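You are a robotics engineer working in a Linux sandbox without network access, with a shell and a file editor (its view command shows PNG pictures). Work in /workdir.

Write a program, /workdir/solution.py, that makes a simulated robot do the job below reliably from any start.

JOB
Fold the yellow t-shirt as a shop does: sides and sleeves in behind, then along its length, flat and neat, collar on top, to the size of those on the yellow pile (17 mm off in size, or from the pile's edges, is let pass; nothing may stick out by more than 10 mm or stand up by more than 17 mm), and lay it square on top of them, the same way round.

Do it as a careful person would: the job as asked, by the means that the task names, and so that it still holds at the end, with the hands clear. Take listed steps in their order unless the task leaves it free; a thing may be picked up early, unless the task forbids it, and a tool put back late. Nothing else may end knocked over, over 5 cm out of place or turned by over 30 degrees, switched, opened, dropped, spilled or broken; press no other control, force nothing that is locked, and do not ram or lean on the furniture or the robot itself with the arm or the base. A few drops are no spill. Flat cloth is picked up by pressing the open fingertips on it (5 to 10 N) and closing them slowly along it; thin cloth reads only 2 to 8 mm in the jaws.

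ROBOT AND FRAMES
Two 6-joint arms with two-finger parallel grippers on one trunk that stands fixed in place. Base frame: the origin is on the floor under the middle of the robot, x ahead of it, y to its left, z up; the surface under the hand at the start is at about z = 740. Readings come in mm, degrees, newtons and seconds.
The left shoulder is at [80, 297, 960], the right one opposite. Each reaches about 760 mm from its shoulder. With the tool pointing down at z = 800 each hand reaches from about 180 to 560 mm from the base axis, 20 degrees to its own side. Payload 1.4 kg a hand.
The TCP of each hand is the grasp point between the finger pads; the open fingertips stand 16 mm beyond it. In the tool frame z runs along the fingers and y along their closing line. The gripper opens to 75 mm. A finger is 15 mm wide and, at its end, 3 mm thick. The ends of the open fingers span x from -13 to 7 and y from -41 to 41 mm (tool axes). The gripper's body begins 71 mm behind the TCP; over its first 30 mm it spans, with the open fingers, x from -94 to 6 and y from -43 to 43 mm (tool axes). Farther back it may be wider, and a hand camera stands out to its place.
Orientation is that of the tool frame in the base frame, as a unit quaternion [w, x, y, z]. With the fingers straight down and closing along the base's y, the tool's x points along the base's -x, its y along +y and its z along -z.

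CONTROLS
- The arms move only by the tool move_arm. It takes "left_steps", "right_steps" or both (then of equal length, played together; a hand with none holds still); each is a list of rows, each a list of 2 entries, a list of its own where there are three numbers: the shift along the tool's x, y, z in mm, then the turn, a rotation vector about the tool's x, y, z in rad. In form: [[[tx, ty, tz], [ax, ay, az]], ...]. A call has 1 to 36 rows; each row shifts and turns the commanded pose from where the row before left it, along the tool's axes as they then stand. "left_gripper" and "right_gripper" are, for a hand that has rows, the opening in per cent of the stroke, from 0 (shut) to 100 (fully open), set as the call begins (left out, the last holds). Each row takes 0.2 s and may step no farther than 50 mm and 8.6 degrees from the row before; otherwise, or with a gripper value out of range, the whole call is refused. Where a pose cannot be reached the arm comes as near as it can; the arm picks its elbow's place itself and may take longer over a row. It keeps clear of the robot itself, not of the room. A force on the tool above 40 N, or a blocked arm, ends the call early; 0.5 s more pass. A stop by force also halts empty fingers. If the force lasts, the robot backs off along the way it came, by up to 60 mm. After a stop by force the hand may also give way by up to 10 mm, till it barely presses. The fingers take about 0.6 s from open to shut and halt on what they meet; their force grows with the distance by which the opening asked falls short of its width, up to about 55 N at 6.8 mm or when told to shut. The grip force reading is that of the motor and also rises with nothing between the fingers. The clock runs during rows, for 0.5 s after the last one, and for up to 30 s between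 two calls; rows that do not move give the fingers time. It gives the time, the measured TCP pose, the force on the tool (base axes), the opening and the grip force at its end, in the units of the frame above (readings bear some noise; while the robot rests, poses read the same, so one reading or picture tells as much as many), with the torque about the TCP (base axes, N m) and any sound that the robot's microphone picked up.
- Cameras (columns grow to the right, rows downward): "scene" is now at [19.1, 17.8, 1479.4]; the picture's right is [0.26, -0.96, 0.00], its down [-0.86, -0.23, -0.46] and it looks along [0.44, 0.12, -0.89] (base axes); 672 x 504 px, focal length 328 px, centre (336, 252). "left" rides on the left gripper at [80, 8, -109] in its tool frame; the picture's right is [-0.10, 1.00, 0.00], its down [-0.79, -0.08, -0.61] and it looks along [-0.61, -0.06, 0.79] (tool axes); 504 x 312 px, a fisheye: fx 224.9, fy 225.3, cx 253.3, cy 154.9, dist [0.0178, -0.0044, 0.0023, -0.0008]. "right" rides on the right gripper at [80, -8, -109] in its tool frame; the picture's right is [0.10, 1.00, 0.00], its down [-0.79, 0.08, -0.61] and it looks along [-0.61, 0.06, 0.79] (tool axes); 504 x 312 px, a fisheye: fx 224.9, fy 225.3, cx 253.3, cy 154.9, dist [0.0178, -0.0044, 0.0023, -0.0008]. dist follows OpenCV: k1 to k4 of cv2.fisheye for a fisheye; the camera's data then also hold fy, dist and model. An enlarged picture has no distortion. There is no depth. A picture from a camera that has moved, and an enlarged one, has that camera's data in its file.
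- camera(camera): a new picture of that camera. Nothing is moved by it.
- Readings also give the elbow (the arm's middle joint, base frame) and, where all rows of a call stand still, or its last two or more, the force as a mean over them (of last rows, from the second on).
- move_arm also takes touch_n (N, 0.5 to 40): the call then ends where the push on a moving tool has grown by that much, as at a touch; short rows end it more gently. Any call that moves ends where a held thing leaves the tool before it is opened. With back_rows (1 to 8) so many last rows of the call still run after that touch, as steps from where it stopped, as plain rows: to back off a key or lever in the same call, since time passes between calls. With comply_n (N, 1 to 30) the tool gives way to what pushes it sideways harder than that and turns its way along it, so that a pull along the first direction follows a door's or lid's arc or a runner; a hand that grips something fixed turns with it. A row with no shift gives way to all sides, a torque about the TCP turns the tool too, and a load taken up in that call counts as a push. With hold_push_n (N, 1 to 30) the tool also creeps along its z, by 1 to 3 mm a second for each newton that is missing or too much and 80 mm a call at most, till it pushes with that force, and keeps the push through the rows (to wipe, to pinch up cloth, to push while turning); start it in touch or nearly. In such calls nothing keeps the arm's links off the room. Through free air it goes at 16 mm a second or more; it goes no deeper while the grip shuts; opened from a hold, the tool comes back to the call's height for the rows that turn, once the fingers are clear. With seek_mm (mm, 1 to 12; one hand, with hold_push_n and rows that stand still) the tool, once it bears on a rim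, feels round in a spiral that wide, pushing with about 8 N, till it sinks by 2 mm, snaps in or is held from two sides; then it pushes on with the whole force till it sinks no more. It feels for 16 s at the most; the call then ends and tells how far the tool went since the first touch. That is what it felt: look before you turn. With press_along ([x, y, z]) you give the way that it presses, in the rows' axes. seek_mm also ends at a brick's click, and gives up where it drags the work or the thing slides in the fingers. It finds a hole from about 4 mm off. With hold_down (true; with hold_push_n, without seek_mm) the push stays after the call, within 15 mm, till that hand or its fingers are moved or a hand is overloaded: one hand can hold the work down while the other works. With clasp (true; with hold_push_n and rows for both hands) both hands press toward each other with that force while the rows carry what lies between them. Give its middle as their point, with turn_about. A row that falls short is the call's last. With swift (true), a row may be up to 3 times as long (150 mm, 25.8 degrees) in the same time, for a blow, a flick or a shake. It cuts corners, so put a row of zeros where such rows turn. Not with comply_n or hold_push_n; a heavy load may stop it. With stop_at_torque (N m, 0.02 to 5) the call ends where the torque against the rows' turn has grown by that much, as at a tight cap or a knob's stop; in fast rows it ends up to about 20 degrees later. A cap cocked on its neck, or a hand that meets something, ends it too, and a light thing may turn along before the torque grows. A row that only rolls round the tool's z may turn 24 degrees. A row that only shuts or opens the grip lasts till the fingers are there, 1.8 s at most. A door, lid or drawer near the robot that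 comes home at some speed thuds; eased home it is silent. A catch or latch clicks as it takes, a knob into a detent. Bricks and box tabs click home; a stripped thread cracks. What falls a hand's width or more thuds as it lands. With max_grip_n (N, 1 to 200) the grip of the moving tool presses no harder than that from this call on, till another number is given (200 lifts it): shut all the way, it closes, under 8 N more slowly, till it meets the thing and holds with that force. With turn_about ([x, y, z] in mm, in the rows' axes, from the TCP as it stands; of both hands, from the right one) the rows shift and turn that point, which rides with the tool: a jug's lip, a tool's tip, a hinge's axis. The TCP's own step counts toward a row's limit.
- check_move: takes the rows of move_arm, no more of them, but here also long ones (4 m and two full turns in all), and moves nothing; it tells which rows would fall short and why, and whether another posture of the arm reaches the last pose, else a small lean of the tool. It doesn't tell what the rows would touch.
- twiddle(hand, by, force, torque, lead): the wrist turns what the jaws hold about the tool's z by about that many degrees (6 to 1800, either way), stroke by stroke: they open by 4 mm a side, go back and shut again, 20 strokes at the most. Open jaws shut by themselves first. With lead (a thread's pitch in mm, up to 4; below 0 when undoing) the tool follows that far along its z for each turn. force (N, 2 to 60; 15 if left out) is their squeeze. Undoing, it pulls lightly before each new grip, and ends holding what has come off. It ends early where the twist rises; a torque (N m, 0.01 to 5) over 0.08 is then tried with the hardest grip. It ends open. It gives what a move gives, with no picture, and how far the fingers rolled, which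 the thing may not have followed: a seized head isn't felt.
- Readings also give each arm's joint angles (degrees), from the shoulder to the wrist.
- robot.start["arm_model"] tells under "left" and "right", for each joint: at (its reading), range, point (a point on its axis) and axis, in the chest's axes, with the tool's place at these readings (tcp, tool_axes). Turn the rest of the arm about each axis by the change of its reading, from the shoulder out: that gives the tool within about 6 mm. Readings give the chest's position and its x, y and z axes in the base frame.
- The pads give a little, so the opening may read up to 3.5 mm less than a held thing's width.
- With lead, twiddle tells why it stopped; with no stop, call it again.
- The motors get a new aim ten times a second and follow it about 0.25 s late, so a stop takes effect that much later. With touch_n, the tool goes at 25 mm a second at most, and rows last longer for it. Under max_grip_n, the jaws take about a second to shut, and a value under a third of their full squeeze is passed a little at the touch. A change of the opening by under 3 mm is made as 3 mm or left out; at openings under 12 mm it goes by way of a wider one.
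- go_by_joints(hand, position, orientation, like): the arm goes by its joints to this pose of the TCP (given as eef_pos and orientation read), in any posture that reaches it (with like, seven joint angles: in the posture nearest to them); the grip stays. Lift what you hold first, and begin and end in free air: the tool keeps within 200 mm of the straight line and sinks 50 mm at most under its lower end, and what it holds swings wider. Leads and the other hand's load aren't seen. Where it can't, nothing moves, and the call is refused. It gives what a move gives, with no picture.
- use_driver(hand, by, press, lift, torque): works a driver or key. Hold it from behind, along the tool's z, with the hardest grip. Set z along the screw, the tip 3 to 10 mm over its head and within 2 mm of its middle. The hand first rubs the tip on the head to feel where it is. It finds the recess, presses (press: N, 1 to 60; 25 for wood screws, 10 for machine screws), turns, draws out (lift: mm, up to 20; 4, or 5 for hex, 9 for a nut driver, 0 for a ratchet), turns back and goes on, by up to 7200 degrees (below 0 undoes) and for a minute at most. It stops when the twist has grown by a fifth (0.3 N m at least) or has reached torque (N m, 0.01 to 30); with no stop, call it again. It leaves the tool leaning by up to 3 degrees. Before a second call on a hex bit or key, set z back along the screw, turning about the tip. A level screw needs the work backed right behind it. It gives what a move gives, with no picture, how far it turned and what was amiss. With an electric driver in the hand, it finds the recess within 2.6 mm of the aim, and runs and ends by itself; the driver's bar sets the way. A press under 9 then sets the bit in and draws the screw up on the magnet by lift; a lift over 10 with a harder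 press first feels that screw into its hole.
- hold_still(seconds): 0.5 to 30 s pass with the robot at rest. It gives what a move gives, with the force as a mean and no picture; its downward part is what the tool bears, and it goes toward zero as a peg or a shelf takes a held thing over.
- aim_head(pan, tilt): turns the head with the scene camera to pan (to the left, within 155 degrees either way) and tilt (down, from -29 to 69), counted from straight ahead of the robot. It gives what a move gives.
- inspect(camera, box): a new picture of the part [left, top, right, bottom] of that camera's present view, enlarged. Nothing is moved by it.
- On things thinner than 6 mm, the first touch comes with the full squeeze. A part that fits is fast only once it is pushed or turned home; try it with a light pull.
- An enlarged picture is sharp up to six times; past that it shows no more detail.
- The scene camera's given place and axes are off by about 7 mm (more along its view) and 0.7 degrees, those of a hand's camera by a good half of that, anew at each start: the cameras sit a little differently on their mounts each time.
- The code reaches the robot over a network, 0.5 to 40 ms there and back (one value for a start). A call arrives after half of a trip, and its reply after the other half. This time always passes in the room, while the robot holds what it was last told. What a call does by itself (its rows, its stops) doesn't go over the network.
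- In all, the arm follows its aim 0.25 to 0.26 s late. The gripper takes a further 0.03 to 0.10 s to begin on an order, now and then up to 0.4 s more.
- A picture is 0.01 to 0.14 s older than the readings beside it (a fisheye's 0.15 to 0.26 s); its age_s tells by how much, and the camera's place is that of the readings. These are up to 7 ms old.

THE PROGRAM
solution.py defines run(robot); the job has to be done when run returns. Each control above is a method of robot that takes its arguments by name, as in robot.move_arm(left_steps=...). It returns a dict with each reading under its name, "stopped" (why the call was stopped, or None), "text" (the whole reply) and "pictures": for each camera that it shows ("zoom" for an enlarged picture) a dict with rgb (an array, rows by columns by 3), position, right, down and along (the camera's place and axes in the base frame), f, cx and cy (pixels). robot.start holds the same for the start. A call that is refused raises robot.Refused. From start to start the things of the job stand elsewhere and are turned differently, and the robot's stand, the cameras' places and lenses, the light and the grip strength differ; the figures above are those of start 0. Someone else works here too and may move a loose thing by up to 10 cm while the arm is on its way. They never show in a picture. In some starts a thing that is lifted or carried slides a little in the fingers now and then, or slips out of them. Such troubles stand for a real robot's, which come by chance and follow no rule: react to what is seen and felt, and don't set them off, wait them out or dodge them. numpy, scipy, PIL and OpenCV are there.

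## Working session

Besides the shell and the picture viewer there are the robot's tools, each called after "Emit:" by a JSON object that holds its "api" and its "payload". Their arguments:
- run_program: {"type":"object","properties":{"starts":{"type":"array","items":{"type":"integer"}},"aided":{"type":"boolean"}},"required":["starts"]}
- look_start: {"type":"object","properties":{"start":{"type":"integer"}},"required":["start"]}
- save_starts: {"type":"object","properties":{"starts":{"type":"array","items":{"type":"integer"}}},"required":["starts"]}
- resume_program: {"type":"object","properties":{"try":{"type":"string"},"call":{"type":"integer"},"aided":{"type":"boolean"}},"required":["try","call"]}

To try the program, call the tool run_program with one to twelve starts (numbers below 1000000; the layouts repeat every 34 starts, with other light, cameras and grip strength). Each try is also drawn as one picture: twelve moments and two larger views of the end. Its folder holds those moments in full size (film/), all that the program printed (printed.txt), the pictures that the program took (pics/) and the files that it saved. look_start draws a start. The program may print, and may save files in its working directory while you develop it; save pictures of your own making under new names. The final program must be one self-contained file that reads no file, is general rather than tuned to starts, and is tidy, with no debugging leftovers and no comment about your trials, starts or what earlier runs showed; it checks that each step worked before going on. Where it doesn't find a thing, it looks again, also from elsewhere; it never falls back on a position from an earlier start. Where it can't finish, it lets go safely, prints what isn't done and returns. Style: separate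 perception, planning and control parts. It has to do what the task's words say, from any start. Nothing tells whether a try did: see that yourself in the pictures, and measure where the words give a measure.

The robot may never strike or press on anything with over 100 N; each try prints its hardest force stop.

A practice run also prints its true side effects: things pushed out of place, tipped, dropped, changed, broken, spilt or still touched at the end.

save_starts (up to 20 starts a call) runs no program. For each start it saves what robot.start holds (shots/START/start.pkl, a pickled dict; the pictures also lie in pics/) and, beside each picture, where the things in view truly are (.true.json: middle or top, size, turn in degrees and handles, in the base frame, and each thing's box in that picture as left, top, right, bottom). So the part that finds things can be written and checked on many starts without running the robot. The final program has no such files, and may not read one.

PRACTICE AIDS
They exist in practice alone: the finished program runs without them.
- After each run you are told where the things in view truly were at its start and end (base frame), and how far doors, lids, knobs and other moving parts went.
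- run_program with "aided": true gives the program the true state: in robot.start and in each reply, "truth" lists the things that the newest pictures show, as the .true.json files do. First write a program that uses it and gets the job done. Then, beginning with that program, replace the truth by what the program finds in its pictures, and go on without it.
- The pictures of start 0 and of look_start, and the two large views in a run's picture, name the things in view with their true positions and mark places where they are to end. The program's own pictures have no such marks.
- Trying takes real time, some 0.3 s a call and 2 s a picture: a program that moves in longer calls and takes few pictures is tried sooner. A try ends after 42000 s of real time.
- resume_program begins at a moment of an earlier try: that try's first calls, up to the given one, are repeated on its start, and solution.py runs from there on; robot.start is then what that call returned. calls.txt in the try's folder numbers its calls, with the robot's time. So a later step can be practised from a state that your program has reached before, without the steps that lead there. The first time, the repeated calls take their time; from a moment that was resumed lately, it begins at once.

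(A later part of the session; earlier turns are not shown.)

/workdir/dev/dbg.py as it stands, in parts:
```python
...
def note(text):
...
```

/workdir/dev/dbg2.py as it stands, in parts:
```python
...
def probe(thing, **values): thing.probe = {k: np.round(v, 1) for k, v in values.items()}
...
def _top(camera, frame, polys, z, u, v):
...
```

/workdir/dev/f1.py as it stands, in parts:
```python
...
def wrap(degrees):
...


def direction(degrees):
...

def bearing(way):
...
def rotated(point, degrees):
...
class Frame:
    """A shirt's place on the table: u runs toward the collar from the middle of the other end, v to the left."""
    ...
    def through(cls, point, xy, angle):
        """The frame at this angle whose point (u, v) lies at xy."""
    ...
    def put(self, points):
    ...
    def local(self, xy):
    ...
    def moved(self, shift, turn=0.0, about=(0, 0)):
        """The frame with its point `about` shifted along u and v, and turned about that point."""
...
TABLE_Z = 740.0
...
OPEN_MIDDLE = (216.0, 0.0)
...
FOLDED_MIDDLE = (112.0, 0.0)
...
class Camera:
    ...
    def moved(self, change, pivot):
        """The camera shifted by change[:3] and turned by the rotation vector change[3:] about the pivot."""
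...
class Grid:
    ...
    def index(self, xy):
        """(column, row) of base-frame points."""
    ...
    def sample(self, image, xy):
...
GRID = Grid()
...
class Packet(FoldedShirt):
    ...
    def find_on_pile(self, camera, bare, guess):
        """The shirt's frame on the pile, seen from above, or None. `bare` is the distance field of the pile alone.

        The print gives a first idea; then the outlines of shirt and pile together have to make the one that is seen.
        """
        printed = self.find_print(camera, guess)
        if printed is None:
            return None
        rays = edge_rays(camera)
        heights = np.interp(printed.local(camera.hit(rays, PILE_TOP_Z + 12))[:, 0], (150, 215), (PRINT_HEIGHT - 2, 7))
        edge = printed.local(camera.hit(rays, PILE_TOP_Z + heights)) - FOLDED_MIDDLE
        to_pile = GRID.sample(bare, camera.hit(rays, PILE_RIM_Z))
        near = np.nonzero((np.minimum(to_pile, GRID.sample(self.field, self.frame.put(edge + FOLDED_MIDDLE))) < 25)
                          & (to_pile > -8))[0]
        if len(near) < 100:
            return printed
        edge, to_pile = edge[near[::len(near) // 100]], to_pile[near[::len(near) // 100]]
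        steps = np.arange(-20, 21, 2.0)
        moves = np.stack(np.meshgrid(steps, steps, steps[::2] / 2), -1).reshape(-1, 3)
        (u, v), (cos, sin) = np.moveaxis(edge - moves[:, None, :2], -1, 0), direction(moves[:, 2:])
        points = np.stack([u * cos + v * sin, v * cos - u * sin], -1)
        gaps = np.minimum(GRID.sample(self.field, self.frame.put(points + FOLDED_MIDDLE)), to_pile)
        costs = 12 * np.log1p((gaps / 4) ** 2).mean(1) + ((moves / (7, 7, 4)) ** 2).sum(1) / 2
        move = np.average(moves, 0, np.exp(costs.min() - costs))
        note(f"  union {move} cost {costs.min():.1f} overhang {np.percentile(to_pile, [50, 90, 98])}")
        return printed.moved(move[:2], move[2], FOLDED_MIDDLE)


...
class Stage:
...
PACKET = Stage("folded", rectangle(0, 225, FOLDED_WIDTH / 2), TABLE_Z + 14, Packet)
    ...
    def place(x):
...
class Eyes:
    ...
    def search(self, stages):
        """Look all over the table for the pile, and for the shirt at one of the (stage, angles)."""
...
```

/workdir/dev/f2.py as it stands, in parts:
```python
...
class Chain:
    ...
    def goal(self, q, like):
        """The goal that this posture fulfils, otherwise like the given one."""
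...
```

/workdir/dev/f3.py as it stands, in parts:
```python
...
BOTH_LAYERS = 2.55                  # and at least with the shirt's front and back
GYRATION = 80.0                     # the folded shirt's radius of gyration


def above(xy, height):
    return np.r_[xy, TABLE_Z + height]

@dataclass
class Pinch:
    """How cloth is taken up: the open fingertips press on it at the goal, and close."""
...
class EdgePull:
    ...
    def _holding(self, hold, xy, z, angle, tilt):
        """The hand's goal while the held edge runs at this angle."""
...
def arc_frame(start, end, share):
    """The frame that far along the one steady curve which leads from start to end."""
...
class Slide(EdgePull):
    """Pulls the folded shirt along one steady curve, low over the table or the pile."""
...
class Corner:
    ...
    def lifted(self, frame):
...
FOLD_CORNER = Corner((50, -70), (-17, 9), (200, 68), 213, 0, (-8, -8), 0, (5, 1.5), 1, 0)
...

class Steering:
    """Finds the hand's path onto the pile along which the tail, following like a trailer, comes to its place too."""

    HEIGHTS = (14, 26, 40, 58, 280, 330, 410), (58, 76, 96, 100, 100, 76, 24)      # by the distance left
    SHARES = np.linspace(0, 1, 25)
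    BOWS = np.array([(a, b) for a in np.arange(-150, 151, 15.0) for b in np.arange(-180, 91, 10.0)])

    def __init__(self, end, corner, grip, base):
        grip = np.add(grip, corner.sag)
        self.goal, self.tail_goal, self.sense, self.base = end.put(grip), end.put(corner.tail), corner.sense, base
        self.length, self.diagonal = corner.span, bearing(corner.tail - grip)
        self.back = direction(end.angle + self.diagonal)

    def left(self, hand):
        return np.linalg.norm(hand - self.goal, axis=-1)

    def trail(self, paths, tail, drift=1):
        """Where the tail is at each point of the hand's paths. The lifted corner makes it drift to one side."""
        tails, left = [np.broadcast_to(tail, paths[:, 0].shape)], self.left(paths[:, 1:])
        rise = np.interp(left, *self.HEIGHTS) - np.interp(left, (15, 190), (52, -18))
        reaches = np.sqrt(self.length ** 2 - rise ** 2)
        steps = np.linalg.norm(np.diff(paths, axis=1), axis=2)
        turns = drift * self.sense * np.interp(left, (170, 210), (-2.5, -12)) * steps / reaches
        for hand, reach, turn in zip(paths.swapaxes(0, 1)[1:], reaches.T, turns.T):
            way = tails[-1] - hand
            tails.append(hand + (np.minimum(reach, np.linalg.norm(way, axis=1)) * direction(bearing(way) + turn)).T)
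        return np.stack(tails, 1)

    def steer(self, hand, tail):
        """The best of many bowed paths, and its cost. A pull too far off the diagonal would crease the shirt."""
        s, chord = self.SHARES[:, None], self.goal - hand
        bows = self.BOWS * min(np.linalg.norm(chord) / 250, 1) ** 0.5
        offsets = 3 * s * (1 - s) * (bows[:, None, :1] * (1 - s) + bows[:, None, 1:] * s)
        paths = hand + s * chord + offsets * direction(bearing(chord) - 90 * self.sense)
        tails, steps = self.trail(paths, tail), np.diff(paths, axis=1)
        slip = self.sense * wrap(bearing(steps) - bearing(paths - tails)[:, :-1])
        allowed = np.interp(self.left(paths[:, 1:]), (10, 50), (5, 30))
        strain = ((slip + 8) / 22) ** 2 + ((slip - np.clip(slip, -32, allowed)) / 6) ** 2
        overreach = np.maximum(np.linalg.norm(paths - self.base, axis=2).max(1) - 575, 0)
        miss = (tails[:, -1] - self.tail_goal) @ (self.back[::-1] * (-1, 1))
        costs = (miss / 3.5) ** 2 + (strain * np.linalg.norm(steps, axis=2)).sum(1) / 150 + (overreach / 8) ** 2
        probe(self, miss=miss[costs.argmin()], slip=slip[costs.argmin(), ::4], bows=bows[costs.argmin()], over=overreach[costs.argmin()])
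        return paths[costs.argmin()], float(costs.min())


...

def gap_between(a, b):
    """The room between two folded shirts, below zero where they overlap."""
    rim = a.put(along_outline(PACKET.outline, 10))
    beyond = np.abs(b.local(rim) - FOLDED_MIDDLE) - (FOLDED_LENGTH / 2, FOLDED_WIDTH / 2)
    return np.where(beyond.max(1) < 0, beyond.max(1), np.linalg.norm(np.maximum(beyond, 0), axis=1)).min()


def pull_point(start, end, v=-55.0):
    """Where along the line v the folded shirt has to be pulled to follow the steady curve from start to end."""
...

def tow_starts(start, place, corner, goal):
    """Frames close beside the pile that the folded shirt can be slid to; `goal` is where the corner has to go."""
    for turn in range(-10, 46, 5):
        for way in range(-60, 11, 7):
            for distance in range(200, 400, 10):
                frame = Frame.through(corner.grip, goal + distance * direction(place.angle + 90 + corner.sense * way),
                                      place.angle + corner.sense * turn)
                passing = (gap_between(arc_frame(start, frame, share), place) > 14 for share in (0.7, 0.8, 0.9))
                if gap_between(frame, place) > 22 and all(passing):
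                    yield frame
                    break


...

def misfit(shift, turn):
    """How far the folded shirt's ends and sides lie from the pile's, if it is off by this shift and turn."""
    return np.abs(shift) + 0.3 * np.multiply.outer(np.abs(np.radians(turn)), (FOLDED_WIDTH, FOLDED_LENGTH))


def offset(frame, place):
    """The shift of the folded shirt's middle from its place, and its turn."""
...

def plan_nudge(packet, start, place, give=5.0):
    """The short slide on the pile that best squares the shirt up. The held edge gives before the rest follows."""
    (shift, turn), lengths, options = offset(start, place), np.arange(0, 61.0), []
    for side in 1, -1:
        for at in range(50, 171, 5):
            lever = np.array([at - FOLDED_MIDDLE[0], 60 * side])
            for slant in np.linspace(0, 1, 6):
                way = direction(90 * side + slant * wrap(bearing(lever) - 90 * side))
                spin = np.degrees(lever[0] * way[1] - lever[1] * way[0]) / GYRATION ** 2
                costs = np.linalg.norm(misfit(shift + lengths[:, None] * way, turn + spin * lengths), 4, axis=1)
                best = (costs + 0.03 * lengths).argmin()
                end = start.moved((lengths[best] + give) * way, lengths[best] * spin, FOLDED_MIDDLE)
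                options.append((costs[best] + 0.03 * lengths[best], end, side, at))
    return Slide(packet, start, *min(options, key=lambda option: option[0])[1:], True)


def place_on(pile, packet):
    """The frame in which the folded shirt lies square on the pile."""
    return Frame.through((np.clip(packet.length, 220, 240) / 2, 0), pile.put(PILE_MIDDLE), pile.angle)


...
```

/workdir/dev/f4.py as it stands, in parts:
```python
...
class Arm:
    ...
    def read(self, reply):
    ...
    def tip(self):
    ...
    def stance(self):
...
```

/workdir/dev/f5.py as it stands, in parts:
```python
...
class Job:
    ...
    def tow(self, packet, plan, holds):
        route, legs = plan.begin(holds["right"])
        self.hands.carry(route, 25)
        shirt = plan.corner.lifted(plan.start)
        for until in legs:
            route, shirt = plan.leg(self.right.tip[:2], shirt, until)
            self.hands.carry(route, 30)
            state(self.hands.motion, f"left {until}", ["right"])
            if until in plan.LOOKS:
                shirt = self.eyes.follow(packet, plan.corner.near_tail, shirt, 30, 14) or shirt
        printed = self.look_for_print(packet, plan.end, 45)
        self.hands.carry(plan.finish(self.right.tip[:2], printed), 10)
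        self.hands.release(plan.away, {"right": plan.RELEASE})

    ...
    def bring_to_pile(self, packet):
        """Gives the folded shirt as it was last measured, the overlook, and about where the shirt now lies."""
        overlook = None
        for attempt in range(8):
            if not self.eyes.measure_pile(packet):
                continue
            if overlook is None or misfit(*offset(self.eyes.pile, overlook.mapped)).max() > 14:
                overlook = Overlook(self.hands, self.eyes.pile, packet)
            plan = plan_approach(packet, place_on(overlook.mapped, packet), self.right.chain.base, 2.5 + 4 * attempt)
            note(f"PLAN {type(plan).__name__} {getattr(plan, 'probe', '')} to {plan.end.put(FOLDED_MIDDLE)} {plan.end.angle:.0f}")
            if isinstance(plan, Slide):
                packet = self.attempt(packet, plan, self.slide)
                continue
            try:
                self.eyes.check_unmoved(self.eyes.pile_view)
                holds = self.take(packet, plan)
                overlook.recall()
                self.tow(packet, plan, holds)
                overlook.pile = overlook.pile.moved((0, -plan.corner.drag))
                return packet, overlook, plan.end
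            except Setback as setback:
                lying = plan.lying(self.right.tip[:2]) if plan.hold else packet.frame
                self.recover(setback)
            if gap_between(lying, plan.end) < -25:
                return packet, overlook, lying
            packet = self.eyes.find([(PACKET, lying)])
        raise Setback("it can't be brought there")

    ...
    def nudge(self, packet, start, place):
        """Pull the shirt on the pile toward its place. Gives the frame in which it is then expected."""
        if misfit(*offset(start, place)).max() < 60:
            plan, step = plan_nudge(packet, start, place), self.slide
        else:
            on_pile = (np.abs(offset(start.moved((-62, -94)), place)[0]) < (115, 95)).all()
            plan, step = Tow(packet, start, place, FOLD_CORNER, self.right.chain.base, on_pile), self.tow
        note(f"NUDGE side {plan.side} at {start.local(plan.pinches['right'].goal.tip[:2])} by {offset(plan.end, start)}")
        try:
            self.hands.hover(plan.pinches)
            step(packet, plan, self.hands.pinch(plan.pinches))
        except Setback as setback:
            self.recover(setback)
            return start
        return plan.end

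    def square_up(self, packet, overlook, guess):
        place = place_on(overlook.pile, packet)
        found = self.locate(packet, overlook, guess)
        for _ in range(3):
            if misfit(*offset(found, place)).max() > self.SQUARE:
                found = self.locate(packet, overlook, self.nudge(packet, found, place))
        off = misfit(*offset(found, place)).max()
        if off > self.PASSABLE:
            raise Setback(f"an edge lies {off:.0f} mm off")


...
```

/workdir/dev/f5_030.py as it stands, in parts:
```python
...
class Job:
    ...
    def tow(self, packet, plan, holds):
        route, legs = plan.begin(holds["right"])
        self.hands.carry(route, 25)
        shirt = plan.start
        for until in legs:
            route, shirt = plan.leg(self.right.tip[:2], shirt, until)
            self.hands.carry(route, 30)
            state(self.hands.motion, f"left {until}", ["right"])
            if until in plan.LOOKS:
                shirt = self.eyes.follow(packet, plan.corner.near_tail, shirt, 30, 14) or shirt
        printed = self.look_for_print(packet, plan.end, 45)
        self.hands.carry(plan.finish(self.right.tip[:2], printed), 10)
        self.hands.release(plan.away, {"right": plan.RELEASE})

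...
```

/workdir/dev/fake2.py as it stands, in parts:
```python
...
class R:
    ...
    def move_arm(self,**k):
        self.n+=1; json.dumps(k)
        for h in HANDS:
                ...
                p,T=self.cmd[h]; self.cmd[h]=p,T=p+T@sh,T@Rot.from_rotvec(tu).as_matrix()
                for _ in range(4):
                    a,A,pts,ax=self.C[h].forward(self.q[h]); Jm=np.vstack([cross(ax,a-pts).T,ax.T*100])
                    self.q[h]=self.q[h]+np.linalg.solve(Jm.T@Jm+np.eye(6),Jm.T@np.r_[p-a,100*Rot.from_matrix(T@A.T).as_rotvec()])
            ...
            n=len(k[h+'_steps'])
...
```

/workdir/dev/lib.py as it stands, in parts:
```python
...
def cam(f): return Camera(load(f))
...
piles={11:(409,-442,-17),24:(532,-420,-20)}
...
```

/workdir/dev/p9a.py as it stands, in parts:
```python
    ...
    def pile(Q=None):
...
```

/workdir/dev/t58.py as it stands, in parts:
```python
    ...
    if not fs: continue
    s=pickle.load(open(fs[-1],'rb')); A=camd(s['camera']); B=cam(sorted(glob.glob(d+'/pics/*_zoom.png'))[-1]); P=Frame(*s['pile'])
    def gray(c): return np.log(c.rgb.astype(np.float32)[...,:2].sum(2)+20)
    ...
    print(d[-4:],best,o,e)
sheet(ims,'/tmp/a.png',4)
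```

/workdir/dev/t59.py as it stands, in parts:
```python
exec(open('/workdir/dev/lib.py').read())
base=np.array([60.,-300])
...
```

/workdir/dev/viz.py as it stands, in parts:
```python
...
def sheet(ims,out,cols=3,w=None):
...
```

```bash
cd /workdir/dev; python3 - <<'EOF'
def sub(path, old, new):
    s = open(path).read()
    assert s.count(old) == 1, (path, old, s.count(old))
    open(path, 'w').write(s.replace(old, new))
s=open('f3.py').read()
a=s.index('@dataclass\nclass Corner:'); b=s.index('def gap_between')
s=s[:a]+'''class Steering:
    """Finds the hand's path onto the pile along which the tail, following like a trailer, comes to its place too."""

    GRIP, TAIL = (50, -70), (200, 68)      # the corner by which the folded shirt is towed, and the one across from it
    SAG, SPAN = (-17, 9), 213.0            # how far from the grip the hanging cloth is in effect held; its length
    ASIDE = (-8, -8)                       # how far beside the shirt's place the tow aims
    HEIGHTS = (14, 26, 40, 58, 280, 330, 410), (58, 76, 96, 100, 100, 76, 24)      # by the distance left
    SHARES = np.linspace(0, 1, 25)
    BOWS = np.array([(a, b) for a in np.arange(-150, 151, 15.0) for b in np.arange(-180, 91, 10.0)])

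    def __init__(self, place, base, grip=GRIP):
        self.end, self.base, grip = place.moved(self.ASIDE), base, np.add(grip, self.SAG)
        self.goal, self.tail_goal, self.diagonal = self.end.put(grip), self.end.put(self.TAIL), bearing(self.TAIL - grip)

    def left(self, hand):
        return np.linalg.norm(hand - self.goal, axis=-1)

    def trail(self, paths, tail, drift=1):
        """Where the tail is at each point of the hand's paths. The lifted corner makes it drift to one side."""
        tails, left = [np.broadcast_to(tail, paths[:, 0].shape)], self.left(paths[:, 1:])
        rise = np.interp(left, *self.HEIGHTS) - np.interp(left, (15, 190), (52, -18))
        reaches = np.sqrt(self.SPAN ** 2 - rise ** 2)
        steps = np.linalg.norm(np.diff(paths, axis=1), axis=2)
        turns = drift * np.interp(left, (170, 210), (-2.5, -12)) * steps / reaches
        for hand, reach, turn in zip(paths.swapaxes(0, 1)[1:], reaches.T, turns.T):
            way = tails[-1] - hand
            tails.append(hand + (np.minimum(reach, np.linalg.norm(way, axis=1)) * direction(bearing(way) + turn)).T)
        return np.stack(tails, 1)

    def steer(self, hand, tail):
        """The best of many bowed paths, and its cost. A pull too far off the diagonal would crease the shirt."""
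        s, chord = self.SHARES[:, None], self.goal - hand
        bows = self.BOWS * min(np.linalg.norm(chord) / 250, 1) ** 0.5
        offsets = 3 * s * (1 - s) * (bows[:, None, :1] * (1 - s) + bows[:, None, 1:] * s)
        paths = hand + s * chord + offsets * direction(bearing(chord) - 90)
        tails, steps = self.trail(paths, tail), np.diff(paths, axis=1)
        slip = wrap(bearing(steps) - bearing(paths - tails)[:, :-1])
        allowed = np.interp(self.left(paths[:, 1:]), (10, 50), (5, 30))
        strain = ((slip + 8) / 22) ** 2 + ((slip - np.clip(slip, -32, allowed)) / 6) ** 2
        overreach = np.maximum(np.linalg.norm(paths - self.base, axis=2).max(1) - 575, 0)
        miss = (tails[:, -1] - self.tail_goal) @ direction(self.end.angle + self.diagonal + 90)
        costs = (miss / 3.5) ** 2 + (strain * np.linalg.norm(steps, axis=2)).sum(1) / 150 + (overreach / 8) ** 2
        probe(self, miss=miss[costs.argmin()], slip=slip[costs.argmin(), ::4], bows=bows[costs.argmin()], over=overreach[costs.argmin()])
        return paths[costs.argmin()], float(costs.min())

    def cost(self, start):
        """How hard it is to tow the shirt from this frame."""
        return self.steer(start.put(self.GRIP), start.put(self.TAIL))[1]


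class Tow(EdgePull):
    """Draws the folded shirt onto the pile by a corner, lifted high enough not to push the pile along."""

    LOOKS, LAST = (210, 165, 125, 90), (58, 40, 26, 14)      # distances left: for looks at the tail, and at the end
    PARALLAX = (5, 1.5)                                      # how far the print of the held shirt seems to lie off

    def __init__(self, packet, start, place, base, on_pile):
        self.place, self.steering, self.hold, self.angle = place, Steering(place, base), None, start.angle
        super().__init__(packet, start, self.steering.end, -1, Steering.GRIP[0], on_pile)

    @staticmethod
    def near_tail(u, v):
        return (np.abs(u - Steering.TAIL[0]) < 75) & (v > 10)

    def _goal(self, xy, height):
        return self._holding(self.hold, xy, TABLE_Z + height, self.angle, np.interp(height, (24, 58), (18, 24)))

    def begin(self, hold):
        """The route that lifts the corner, and the distances left at which the legs of the tow end."""
        self.hold, grip = hold, self.start.local(hold.xy)
        self.steering = Steering(self.place, self.steering.base, grip)
        hand = self.start.put(grip + Steering.SAG)
        left = self.steering.left(hand)
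        heights = hold.stance.tip[2] - TABLE_Z + 15, np.interp(left, *Steering.HEIGHTS)
        note(f"  tow grip {grip} left {left:.0f} turn {self.end.angle - self.start.angle:.0f} clamp {hold.stance.heading - self.start.angle:.0f} {hold.stance.lean:.0f}")
        onward = hand + 8 * direction(self.start.angle + self.steering.diagonal + 180)
        return ([self._goal(hand, heights[0]), self._goal(onward, max(heights))],
                [look for look in self.LOOKS if look < left - 30] + [self.LAST[-1]])

    def leg(self, hand, shirt, until):
        """The route till this distance is left, and the frame in which the tail is then expected."""
        steering, tail = self.steering, shirt.put(Steering.TAIL)
        path, cost = steering.steer(hand, tail)
        note(f"  leg to {until} hand {self.end.local(hand) - self.end.local(steering.goal)} tail {self.end.local(tail) - Steering.TAIL} dist {np.linalg.norm(tail - hand):.0f} cost {cost:.1f} {steering.probe}")
        left = np.minimum.accumulate(steering.left(path))
        tails = steering.trail(path[None], tail)[0]
        swing = np.unwrap(bearing(steering.trail(path[None], tail, drift=0)[0] - path), period=360)
        swing -= swing[0]
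        angles = self.angle + swing + steering.SHARES * wrap(self.end.angle - self.angle - swing[-1])
        first = max(until, self.LAST[0])
        marks = np.r_[np.linspace(left[0], first, int(max(left[0] - first, 0) / 24) + 2)[1:], self.LAST[1:]]
        route = []
        for mark in marks[(marks >= until) & (marks < max(left[0], until + 1))]:
            *points, self.angle = (np.interp(-mark, -left, values) for values in (*path.T, *tails.T, angles))
            hand, tail = np.reshape(points, (2, 2))
            route.append(self._goal(hand, np.interp(mark, *Steering.HEIGHTS)))
        angle = self.angle + wrap(bearing(tail - hand) - steering.diagonal - self.angle)
        return route, Frame.through(Steering.TAIL, tail, angle)

    def lying(self, hand):
        """The shirt's frame if it was let go with the hand here."""
        return Frame.through(Steering.GRIP, hand, self.angle)

    def finish(self, hand, printed):
        """The last pull along the diagonal, by what the print (if it was seen) shows to be missing."""
        way = -direction(self.steering.diagonal)
        off = offset(printed, self.end)[0] - self.PARALLAX if printed else -self.LAST[-1] * way
        length = np.clip(-(off * way) @ (2, 1) / (way ** 2 @ (2, 1)), 0, 35)
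        note(f"  finish off {off} pull {length:.0f}")
        return [self._goal(hand + length * rotated(way, self.end.angle), Steering.HEIGHTS[1][0])]


'''+s[b:]
a=s.index('def tow_starts'); b=s.index('def misfit')
s=s[:a]+'''def tow_starts(start, place, steering):
    """Frames close beside the pile that the folded shirt can be slid to, and then be towed from."""
    for turn in range(-10, 46, 5):
        for way in range(30, 101, 7):
            for distance in range(200, 400, 10):
                grip = steering.goal + distance * direction(steering.end.angle + way)
                frame = Frame.through(Steering.GRIP, grip, steering.end.angle + turn)
                passing = (gap_between(arc_frame(start, frame, share), place) > 14 for share in (0.7, 0.8, 0.9))
                if gap_between(frame, place) > 22 and all(passing):
                    yield frame
                    break


def plan_approach(packet, place, base, eagerness):
    """The tow to this place on the pile, or the slide that has to come before it. Eagerness counts for the tow.

    Where the arm can't reach far enough for a tow that ends square, it ends askew: so that one more pull, at the
    collar's end, swings the shirt into its place.
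    """
    options, start = [], packet.frame
    for skew, bother in SKEWS.items():
        if options and min(cost for cost, _ in options) < bother - eagerness:
            break
        aim = place.moved((0, 0), skew, SWING_PIVOT)
        steering = Steering(aim, base)
        options.append((bother + steering.cost(start) - eagerness, Tow(packet, start, aim, base, False)))
        probe(options[-1][1], skew=skew, cost=options[-1][0])
        for frame in tow_starts(start, place, steering):
            wanted = pull_point(start, frame)
            at = np.clip(wanted, 45, 160)
            reaches = np.linalg.norm(frame.put([(at, -55), Steering.GRIP]) - base, axis=1)
            overreach = (np.maximum(reaches - (600, 530), 0) / (15, 30)) ** 2
            near_robot = max(230 - frame.put(PACKET.outline)[:, 0].min(), 0)
            cost = bother + steering.cost(frame) + overreach.sum() + near_robot / 10 + min(abs(wanted - at) / 15, 4)
            options.append((cost, Slide(packet, start, frame, -1, at, False)))
            probe(options[-1][1], skew=skew, at=at, cost=cost, **steering.probe)
    return min(options, key=lambda option: option[0])[1]


'''+s[b:]
a=s.index('def plan_nudge'); b=s.index('def place_on')
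s=s[:a]+'''def plan_nudge(packet, start, place, base, give=5.0):
    """The slide on the pile that best squares the shirt up, or else a tow. The held edge gives before the rest follows."""
    (shift, turn), lengths, options = offset(start, place), np.arange(0, 101.0), []
    for side in 1, -1:
        for at in range(50, 171, 5):
            lever = np.array([at - FOLDED_MIDDLE[0], 60 * side])
            for slant in np.linspace(0, 1, 6):
                way = 90 * side + slant * wrap(bearing(lever) - 90 * side)
                turns = lengths * np.degrees(lever @ direction(way - 90)) / GYRATION ** 2
                ways = direction(way + turn + turns / 2).T
                costs = np.linalg.norm(misfit(shift + lengths[:, None] * ways, turn + turns), 4, axis=1) + 0.03 * lengths
                i = costs.argmin()
                end = place.moved(shift + (lengths[i] + give) * ways[i], turn + turns[i], FOLDED_MIDDLE)
                options.append((costs[i], end, side, at))
    cost, end, side, at = min(options, key=lambda option: option[0])
    if cost < 40:
        return Slide(packet, start, end, side, at, True)
    on_pile = (np.abs(offset(start.moved((-62, -94)), place)[0]) < (115, 95)).all()
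    return Tow(packet, start, place, base, on_pile)


'''+s[b:]
s=s.replace('''GYRATION = 80.0                     # the folded shirt's radius of gyration
''','''GYRATION = 80.0                     # the folded shirt's radius of gyration
SWING_PIVOT = (-20, 0)              # what it turns about if its collar end is pulled aside
SKEWS = {0: 0, 18: 5, 27: 6.5, 35: 8}      # how far askew a tow may end, and what that is reckoned to cost
''')
open('f3.py','w').write(s)
sub('f5.py','shirt = plan.corner.lifted(plan.start)','shirt = plan.start')
sub('f5.py','plan.corner.near_tail','plan.near_tail')
sub('f5.py','''                overlook.pile = overlook.pile.moved((0, -plan.corner.drag))
''','')
sub('f5.py','''        if misfit(*offset(start, place)).max() < 60:
            plan, step = plan_nudge(packet, start, place), self.slide
        else:
            on_pile = (np.abs(offset(start.moved((-62, -94)), place)[0]) < (115, 95)).all()
            plan, step = Tow(packet, start, place, FOLD_CORNER, self.right.chain.base, on_pile), self.tow
''','''        plan = plan_nudge(packet, start, place, self.right.chain.base)
        step = self.slide if isinstance(plan, Slide) else self.tow
''')
sub('f5.py','for _ in range(3):\n            if misfit','for _ in range(4):\n            if misfit')
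sub('f5.py','if gap_between(lying, plan.end) < -25:','if gap_between(lying, overlook.mapped) < -25:')
sub('f1.py','''        if printed is None:
            return None
        rays''','''        if printed is None or GRID.sample(bare, printed.put(PACKET.outline)).max() > 60:
            return printed
        rays''')
sub('f1.py','''        The print gives a first idea; then the outlines of shirt and pile together have to make the one that is seen.
''','''        The print gives a first idea. Unless the shirt hangs far over, the outlines of shirt and pile together then
        have to make the one that is seen.
''')
EOF
cat > t60.py <<'EOF'
exec(open('/workdir/dev/lib.py').read())
import time
base=np.array([60.,-300])
class P: 
    length=229
    def side_at(s,side,u): return 94.5*side
P=P()
for k in sorted(piles):
  x,y,a=piles[k]; place=Frame.through(FOLDED_MIDDLE,np.array([x,y]),a); P.frame=Frame.through(FOLDED_MIDDLE,np.array([422.,52]),24)
  t=time.time(); p=plan_approach(P,place,base,2.5); t=time.time()-t
  o=f"{k} {piles[k]} {type(p).__name__} skew {p.probe['skew']} cost {p.probe['cost']} t {t:.1f}"
  if isinstance(p,Slide):
    o+=f" at {p.probe['at']} to {p.end.put(FOLDED_MIDDLE)} {p.end.angle:.0f}"; P.frame=p.end; p=plan_approach(P,place,base,6.5); o+=f" | {type(p).__name__} {p.probe}"
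  if p.probe['skew']:
    n=plan_nudge(P,p.place,place,base); o+=f" | {type(n).__name__} {p.place.local(n.pinches['right'].goal.tip[:2])} -> {offset(n.end,place)}"
  print(o)
EOF
python3 t60.py
```

```text
0 (367.0, -370.0, 20.0) Slide skew 0 cost 0.3 t 1.2 at 88.0 to [488.4 -86.1] 45 | Tow {'skew': 0, 'cost': -6.2}
1 (373.0, -417.0, 1.0) Slide skew 0 cost 0.3 t 1.2 at 119.3 to [ 580.2 -188.1] 26 | Tow {'skew': 0, 'cost': -6.2}
2 (404.0, -302.0, -13.0) Slide skew 0 cost 2.4 t 1.5 at 132.5 to [602.1 -87.5] 32 | Tow {'skew': 0, 'cost': -5.1}
3 (370.0, -378.0, 6.0) Slide skew 0 cost 0.3 t 1.6 at 116.9 to [ 556.4 -131.9] 31 | Tow {'skew': 0, 'cost': -6.2}
4 (422.0, -376.0, 16.0) Slide skew 0 cost 0.3 t 1.4 at 112.5 to [ 562.9 -101.3] 41 | Tow {'skew': 0, 'cost': -6.2}
5 (370.0, -526.0, -18.0) Slide skew 0 cost 0.4 t 1.5 at 130.9 to [ 622.1 -348. ] 2 | Tow {'skew': 0, 'cost': -6.1}
6 (324.0, -461.0, 28.0) Tow skew 0 cost 0.3 t 1.1
7 (309.0, -401.0, -27.0) Slide skew 0 cost 0.3 t 1.1 at 135.5 to [ 599.4 -296.1] -2 | Tow {'skew': 0, 'cost': -6.2}
8 (395.0, -349.0, 0.0) Slide skew 0 cost 0.3 t 1.1 at 127.4 to [ 598.2 -121.8] 30 | Tow {'skew': 0, 'cost': -6.2}
9 (368.0, -305.0, 12.0) Slide skew 0 cost 0.3 t 1.1 at 119.2 to [527.7 -40.8] 37 | Tow {'skew': 0, 'cost': -6.2}
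10 (317.0, -292.0, 30.0) Tow skew 0 cost -1.0 t 1.1
11 (409, -442, -17) Slide skew 0 cost 1.5 t 1.1 at 118.6 to [ 621.5 -241.8] 28 | Tow {'skew': 0, 'cost': -5.1}
12 (365.0, -348.0, -20.0) Slide skew 0 cost 0.4 t 1.4 at 155.7 to [ 619.8 -188.6] -5 | Tow {'skew': 0, 'cost': -6.1}
13 (319.0, -362.0, -2.0) Slide skew 0 cost 0.3 t 1.1 at 119.3 to [ 537.9 -144.2] 23 | Tow {'skew': 0, 'cost': -6.2}
14 (275.0, -351.0, 3.0) Slide skew 0 cost 0.3 t 1.1 at 101.0 to [ 474.1 -115. ] 28 | Tow {'skew': 0, 'cost': -6.2}
15 (363.0, -464.0, 18.0) Slide skew 0 cost 0.3 t 1.4 at 86.7 to [ 494.2 -184.5] 43 | Tow {'skew': 0, 'cost': -6.2}
16 (479.0, -476.0, 14.0) Slide skew 0 cost 0.4 t 1.1 at 114.9 to [ 598.4 -191.4] 34 | Tow {'skew': 0, 'cost': -6.1}
17 (371.0, -486.0, 28.0) Slide skew 0 cost 0.3 t 1.1 at 62.7 to [ 451.7 -188. ] 53 | Tow {'skew': 0, 'cost': -6.2}
18 (396.0, -285.0, 4.0) Slide skew 0 cost 0.4 t 1.1 at 144.7 to [555.1 -23.4] 29 | Tow {'skew': 0, 'cost': -6.1}
19 (380.0, -452.0, -28.0) Slide skew 0 cost 1.4 t 1.1 at 123.6 to [ 626.8 -296.1] 17 | Tow {'skew': 0, 'cost': -5.1}
20 (526.0, -349.0, -16.0) Slide skew 35 cost 9.1 t 5.0 at 149.0 to [ 598.1 -102.1] 14 | Tow {'skew': 35, 'cost': 2.3} | Slide [160.  -78.6] -> (array([ 2.1, -5.2]), 0.6225322921506233)
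21 (310.0, -425.0, -20.0) Slide skew 0 cost 0.3 t 1.1 at 128.8 to [ 585.5 -285.5] 5 | Tow {'skew': 0, 'cost': -6.2}
22 (328.0, -383.0, 3.0) Slide skew 0 cost 0.3 t 1.1 at 111.8 to [ 527.1 -147. ] 28 | Tow {'skew': 0, 'cost': -6.2}
23 (363.0, -329.0, 2.0) Slide skew 0 cost 0.3 t 1.1 at 128.9 to [566.2 -96.5] 27 | Tow {'skew': 0, 'cost': -6.2}
24 (532, -420, -20) Slide skew 35 cost 8.9 t 3.9 at 141.9 to [ 621.2 -178.7] 10 | Tow {'skew': 35, 'cost': 2.3} | Slide [160.  -78.6] -> (array([ 2.1, -5.2]), 0.6225322921506233)
25 (354.0, -352.0, -14.0) Slide skew 0 cost 0.3 t 1.1 at 138.8 to [ 613.4 -184.5] 11 | Tow {'skew': 0, 'cost': -6.2}
26 (308.0, -332.0, 14.0) Tow skew 0 cost -0.2 t 1.1
27 (406.0, -446.0, 0.0) Slide skew 0 cost 0.3 t 1.1 at 122.4 to [ 617.1 -220.7] 25 | Tow {'skew': 0, 'cost': -6.2}
28 (313.0, -513.0, 6.0) Slide skew 0 cost 0.3 t 1.2 at 96.0 to [ 499.4 -266.9] 31 | Tow {'skew': 0, 'cost': -6.2}
29 (337.0, -453.0, -1.0) Slide skew 0 cost 0.3 t 1.1 at 112.6 to [ 552.  -231.5] 24 | Tow {'skew': 0, 'cost': -6.2}
30 (484.0, -344.0, -20.0) Slide skew 27 cost 7.8 t 3.9 at 160.0 to [ 610.8 -132. ] -3 | Tow {'skew': 27, 'cost': 0.8} | Slide [160.  -78.6] -> (array([ 1.5, -5.2]), 0.35746252641672527)
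31 (364.0, -472.0, 26.0) Slide skew 0 cost 0.3 t 1.2 at 66.2 to [ 455. -177.] 51 | Tow {'skew': 0, 'cost': -6.2}
32 (452.0, -307.0, -12.0) Slide skew 18 cost 5.9 t 4.0 at 135.8 to [589.4 -67.4] 31 | Tow {'skew': 18, 'cost': -1.1} | Slide [160.  -78.6] -> (array([ 0.9, -5.6]), -0.04817054662092346)
33 (321.0, -425.0, -24.0) Slide skew 0 cost 0.3 t 1.1 at 133.0 to [ 605.5 -305.1] 1 | Tow {'skew': 0, 'cost': -6.2}
```

```bash
cd /workdir/dev; cat > t61.py <<'EOF'
import sys,glob,re,ast,numpy as np
np.set_printoptions(precision=0,suppress=True,linewidth=220)
def rot(a): a=np.radians(a); return np.array([[np.cos(a),np.sin(a)],[-np.sin(a),np.cos(a)]])
for d in sum([sorted(glob.glob(f'/workdir/runs/{r}_start*')) for r in sys.argv[1:]],[]):
    L=open(d+'/log.txt').read().split('\n')
    try: a=next(i for i,l in enumerate(L) if l.startswith('folded on one side')); b=next(i for i,l in enumerate(L) if l.startswith('folded on both'))
    except StopIteration: continue
    m=re.search(r'at \[\s*(\S+)\s+(\S+)\s*\] (\S+)$',L[a]); fa=float(m.group(3)); fo=np.array([float(m.group(1)),float(m.group(2))])-rot(fa)[0]*216
    T=[l for l in L[:a] if 'TRUTH' in l][-1]; own0=np.array(ast.literal_eval(T.split('own ')[1]),float); o0=(own0[:,:2]-fo)@rot(fa).T
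    out=d.split('start')[-1]+f' tip0 {o0[3]} '
    for l in L[a:b]:
        if 'landed' in l:
            m=re.search(r"'right': \(array\(\[(.*?)\]\), ([\d.]+)",l)
            if m: e=np.array([float(x) for x in m.group(1).split(',')]); out+=f' landed {e[:2]@rot(fa).T} o {m.group(2)}'
        if 'TRUTH' in l: T=l
    m=re.match(r'folded on both sides: at \[\s*(\S+)\s+(\S+)\s*\] (\S+)',L[b]); o=np.array([float(m.group(1)),float(m.group(2))]); an=float(m.group(3))
    own=np.array(ast.literal_eval(T.split('own ')[1]),float); loc=np.c_[(own[:,:2]-o)@rot(an).T,own[:,2]-740]
    print(out.ljust(90),'->',loc[3],'top',int(T.split()[2])-740, re.search(r'right (\[.*?\])',L[b]).group(1))
EOF
python3 t61.py 030 031 032 033
```

```text
1040 tip0 [ 343. -237.]  landed [-2.  5.] o 2.4                                            -> [338.  29.  20.] top 37 [-97. -98. -98. -94. -92. -90. -89. -92. -93.]
1078 tip0 [ 354. -236.]  landed [2. 3.] o 2.2                                              -> [332.  41.  22.] top 30 [-90. -90. -91. -92. -93. -93. -91. -91. -92.]
1118 tip0 [ 342. -243.]  landed [-13.  -1.] o 2.4                                          -> [332.  31.  25.] top 29 [-95. -95. -91. -91. -90. -88. -88. -89. -90.]
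1154 tip0 [ 345. -231.]  landed [-0.  5.] o 2.3                                            -> [346.   5.  21.] top 33 [-90. -81. -82. -85. -85. -85. -87. -90. -97.]
1170 tip0 [ 307. -222.]  landed [-0.  8.] o 2.4                                            -> [303. -19.  20.] top 49 [-91. -96. -91. -92. -99. -94. -96. -98. -93.]
1200 tip0 [ 284. -189.]  landed [-0.  6.] o 2.3                                            -> [272. -56.  30.] top 44 [ -60. -110. -125. -107.  -99.  -89.  -95. -106. -104.]
1231 tip0 [ 315. -235.]  landed [0. 3.] o 2.3                                              -> [299.  38.  18.] top 29 [-94. -94. -94. -93. -92. -89. -89. -90. -91.]
1258 tip0 [ 335. -238.]  landed [-1.  8.] o 2.6                                            -> [343.  17.  41.] top 44 [-96. -93. -95. -93. -91. -89. -87. -87. -88.]
1309 tip0 [ 356. -249.]  landed [-6.  7.] o 2.4                                            -> [345.  28.  24.] top 30 [-94. -91. -93. -93. -91. -91. -89. -90. -89.]
1331 tip0 [ 325. -225.]  landed [2. 7.] o 2.4                                              -> [327.  26.  29.] top 29 [-87. -88. -94. -93. -88. -85. -85. -87. -91.]
1376 tip0 [ 336. -247.]  landed [0. 6.] o 2.2                                              -> [336.  39.  26.] top 35 [-94. -92. -91. -89. -90. -88. -87. -88. -88.]
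1413 tip0 [ 331. -209.]  landed [1. 4.] o 2.7                                              -> [318.  15.  25.] top 40 [-96. -97. -99. -99. -98. -96. -96. -99. -96.]
1430 tip0 [ 348. -223.]  landed [1. 5.] o 2.1                                              -> [345.  43.  17.] top 31 [-93. -91. -91. -92. -93. -94. -92. -92. -91.]
1481 tip0 [ 324. -248.]  landed [-3.  6.] o 2.4                                            -> [300.  55.  22.] top 25 [-90. -92. -93. -91. -91. -91. -87. -87. -86.]
1516 tip0 [ 311. -209.]  landed [5. 5.] o 2.3                                              -> [327.  15.  11.] top 37 [-82. -88. -89. -89. -89. -88. -88. -91. -94.]
1554 tip0 [ 343. -239.]  landed [-5.  1.] o 2.0                                            -> [333.  45.  22.] top 26 [-88. -89. -90. -90. -93. -90. -88. -88. -90.]
1594 tip0 [ 316. -249.]  landed [4. 7.] o 3.3                                              -> [309.  50.  29.] top 29 [-88. -86. -88. -87. -86. -86. -85. -86. -88.]
1630 tip0 [ 350. -238.]  landed [-2.  4.] o 2.6                                            -> [341.  30.  18.] top 26 [-87. -89. -89. -89. -91. -90. -90. -92. -95.]
1658 tip0 [ 327. -229.]  landed [0. 5.] o 2.3                                              -> [321.  56.  24.] top 37 [-83. -82. -85. -89. -88. -87. -85. -86. -87.]
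1676 tip0 [ 357. -229.]  landed [2. 5.] o 2.2                                              -> [346.  38.  26.] top 34 [-96. -95. -93. -91. -89. -87. -85. -88. -91.]
1712 tip0 [ 337. -234.]  landed [4. 7.] o 2.9                                              -> [337.  12.  38.] top 38 [-86. -84. -79. -82. -84. -84. -85. -88. -90.]
1762 tip0 [ 339. -240.]  landed [4. 3.] o 2.3                                              -> [320.   2.  24.] top 34 [-91. -85. -90. -91. -92. -91. -90. -92. -94.]
1777 tip0 [ 332. -243.]  landed [7. 6.] o 2.8                                              -> [308.  14.  30.] top 30 [-82. -87. -86. -90. -92. -90. -88. -88. -88.]
1829 tip0 [ 355. -229.]  landed [1. 6.] o 2.4                                              -> [337.  31.  33.] top 33 [-89. -88. -87. -88. -89. -89. -88. -89. -89.]
1837 tip0 [ 349. -229.]  landed [0. 4.] o 2.6                                              -> [338.  46.  20.] top 28 [-84. -87. -88. -90. -90. -89. -89. -90. -91.]
1873 tip0 [ 311. -224.]  landed [0. 4.] o 2.4                                              -> [301.  20.  21.] top 34 [-93. -86. -92. -93. -91. -89. -90. -91. -92.]
1908 tip0 [ 330. -251.]  landed [-1. -0.] o 2.0                                            -> [307.  39.  27.] top 27 [-96. -92. -90. -89. -89. -89. -87. -88. -90.]
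1944 tip0 [ 336. -240.]  landed [3. 1.] o 2.0                                              -> [336.  44.  24.] top 24 [-92. -92. -89. -91. -91. -90. -90. -91. -93.]
1980 tip0 [ 356. -227.]  landed [-1.  3.] o 2.4                                            -> [345.  42.  24.] top 28 [-88. -88. -93. -95. -95. -93. -90. -92. -92.]
2017 tip0 [ 314. -221.]  landed [-3.  3.] o 2.8                                            -> [328.  34.  29.] top 43 [-86. -82. -89. -90. -89. -88. -87. -89. -89.]
2053 tip0 [ 318. -259.]  landed [-5.  4.] o 3.1                                            -> [323.  18.  31.] top 39 [-89. -92. -91. -87. -86. -88. -86. -86. -86.]
2089 tip0 [ 335. -223.]  landed [-11.   2.] o 1.7 landed [-11.  -2.] o 1.7 landed [3. 5.] o 3.7 -> [379. -30.  20.] top 31 [-89. -93. -91. -90. -90. -90. -88. -90. -92.]
2126 tip0 [ 326. -240.]  landed [7. 6.] o 2.3                                              -> [311.  42.  19.] top 30 [-96. -96. -94. -92. -91. -92. -90. -90. -89.]
2163 tip0 [ 336. -237.]  landed [0. 4.] o 2.0                                              -> [347.  33.  18.] top 28 [-91. -91. -90. -89. -89. -88. -88. -92. -97.]
2198 tip0 [ 310. -231.]  landed [5. 9.] o 2.5                                              -> [305.  47.  20.] top 28 [-85. -88. -88. -88. -87. -87. -86. -89. -90.]
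2233 tip0 [ 345. -226.]  landed [4. 7.] o 2.4                                              -> [345.  32.  29.] top 33 [-94. -92. -92. -91. -90. -89. -89. -90. -92.]
2244 tip0 [ 326. -237.]  landed [3. 4.] o 2.4                                              -> [308.  48.  19.] top 26 [-98. -93. -87. -92. -94. -92. -89. -88. -89.]
2246 tip0 [ 332. -235.]  landed [6. 6.] o 3.0                                              -> [344. -22.  36.] top 38 [-94. -94. -93. -95. -95. -94. -93. -94. -94.]
2259 tip0 [ 340. -237.]  landed [-7. -2.] o 1.8 landed [-6.  3.] o 2.2                     -> [376.   6.  22.] top 35 [-87. -87. -88. -90. -89. -88. -86. -88. -99.]
2264 tip0 [ 334. -240.]  landed [3. 1.] o 2.4                                              -> [333.  24.  19.] top 28 [-101.  -99.  -96.  -93.  -92.  -91.  -91.  -93.  -95.]
2265 tip0 [ 316. -234.]  landed [0. 1.] o 2.4                                              -> [310.  29.  20.] top 31 [-82. -81. -85. -87. -89. -90. -90. -91. -93.]
2268 tip0 [ 337. -246.]  landed [-3.  5.] o 2.5                                            -> [320.  12.  20.] top 30 [-86. -86. -90. -91. -92. -91. -90. -90. -92.]
2269 tip0 [ 326. -234.]  landed [-2.  5.] o 2.5                                            -> [305.  39.  31.] top 33 [-85. -83. -84. -84. -86. -84. -83. -86. -89.]
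2273 tip0 [ 320. -225.]  landed [-1.  6.] o 2.3                                            -> [312.  46.  26.] top 35 [-91. -84. -89. -86. -88. -88. -87. -88. -88.]
2274 tip0 [ 342. -269.]  landed [-4.  8.] o 2.4                                            -> [335. -35.  36.] top 40 [-92. -91. -90. -90. -91. -89. -87. -88. -88.]
2275 tip0 [ 325. -241.]  landed [-1.  3.] o 2.3                                            -> [320.  38.  11.] top 34 [-92. -94. -95. -95. -93. -91. -91. -92. -95.]
2276 tip0 [ 333. -235.]  landed [-1.  5.] o 2.4                                            -> [341. -10.  24.] top 35 [ -85.  -87.  -90.  -91.  -91.  -90.  -88.  -92. -102.]
2277 tip0 [ 330. -247.]  landed [4. 5.] o 2.5                                              -> [313.  51.  19.] top 24 [-93. -93. -91. -90. -90. -89. -88. -89. -88.]
```

```bash
cd /workdir/dev; cat > t62.py <<'EOF'
exec(open('/workdir/dev/lib.py').read())
# t62.py run_start ... : flap picture, the picture after the side pinch, and the strip, all in the flap's frame
ims=[]
for name in sys.argv[1:]:
    d='/workdir/runs/'+name.replace('_','_start'); L=open(d+'/log.txt').read()
    m=re.search(r'^folded on one side.*at \[\s*(\S+)\s+(\S+)\s*\] (\S+)$',L,re.M); F=Frame.through(OPEN_MIDDLE,np.array([float(m.group(1)),float(m.group(2))]),float(m.group(3)))
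    zs=sorted(glob.glob(d+'/pics/*_zoom.png')); n=2*len(re.findall(r'^open:',L,re.M))
    for f in zs[n],zs[n+2],zs[n+3]:
        im=_top(cam(f),F,[],744,(200,450),(-280,110)); im=np.clip(im*1.3,0,255).astype(np.uint8); im=cv2.resize(im,None,fx=.76,fy=.76,interpolation=cv2.INTER_AREA); cv2.putText(im,name[-4:],(5,14),0,.5,(255,255,255),1); ims.append(im)
sheet(ims,'/tmp/a.png',6)
EOF
python3 t62.py 032_2089 033_2259 033_2246 033_2274 033_2276 033_2268 033_2277 033_2244 032_1944 032_1908 031_1712 031_1762
```

```text
(no output)
```

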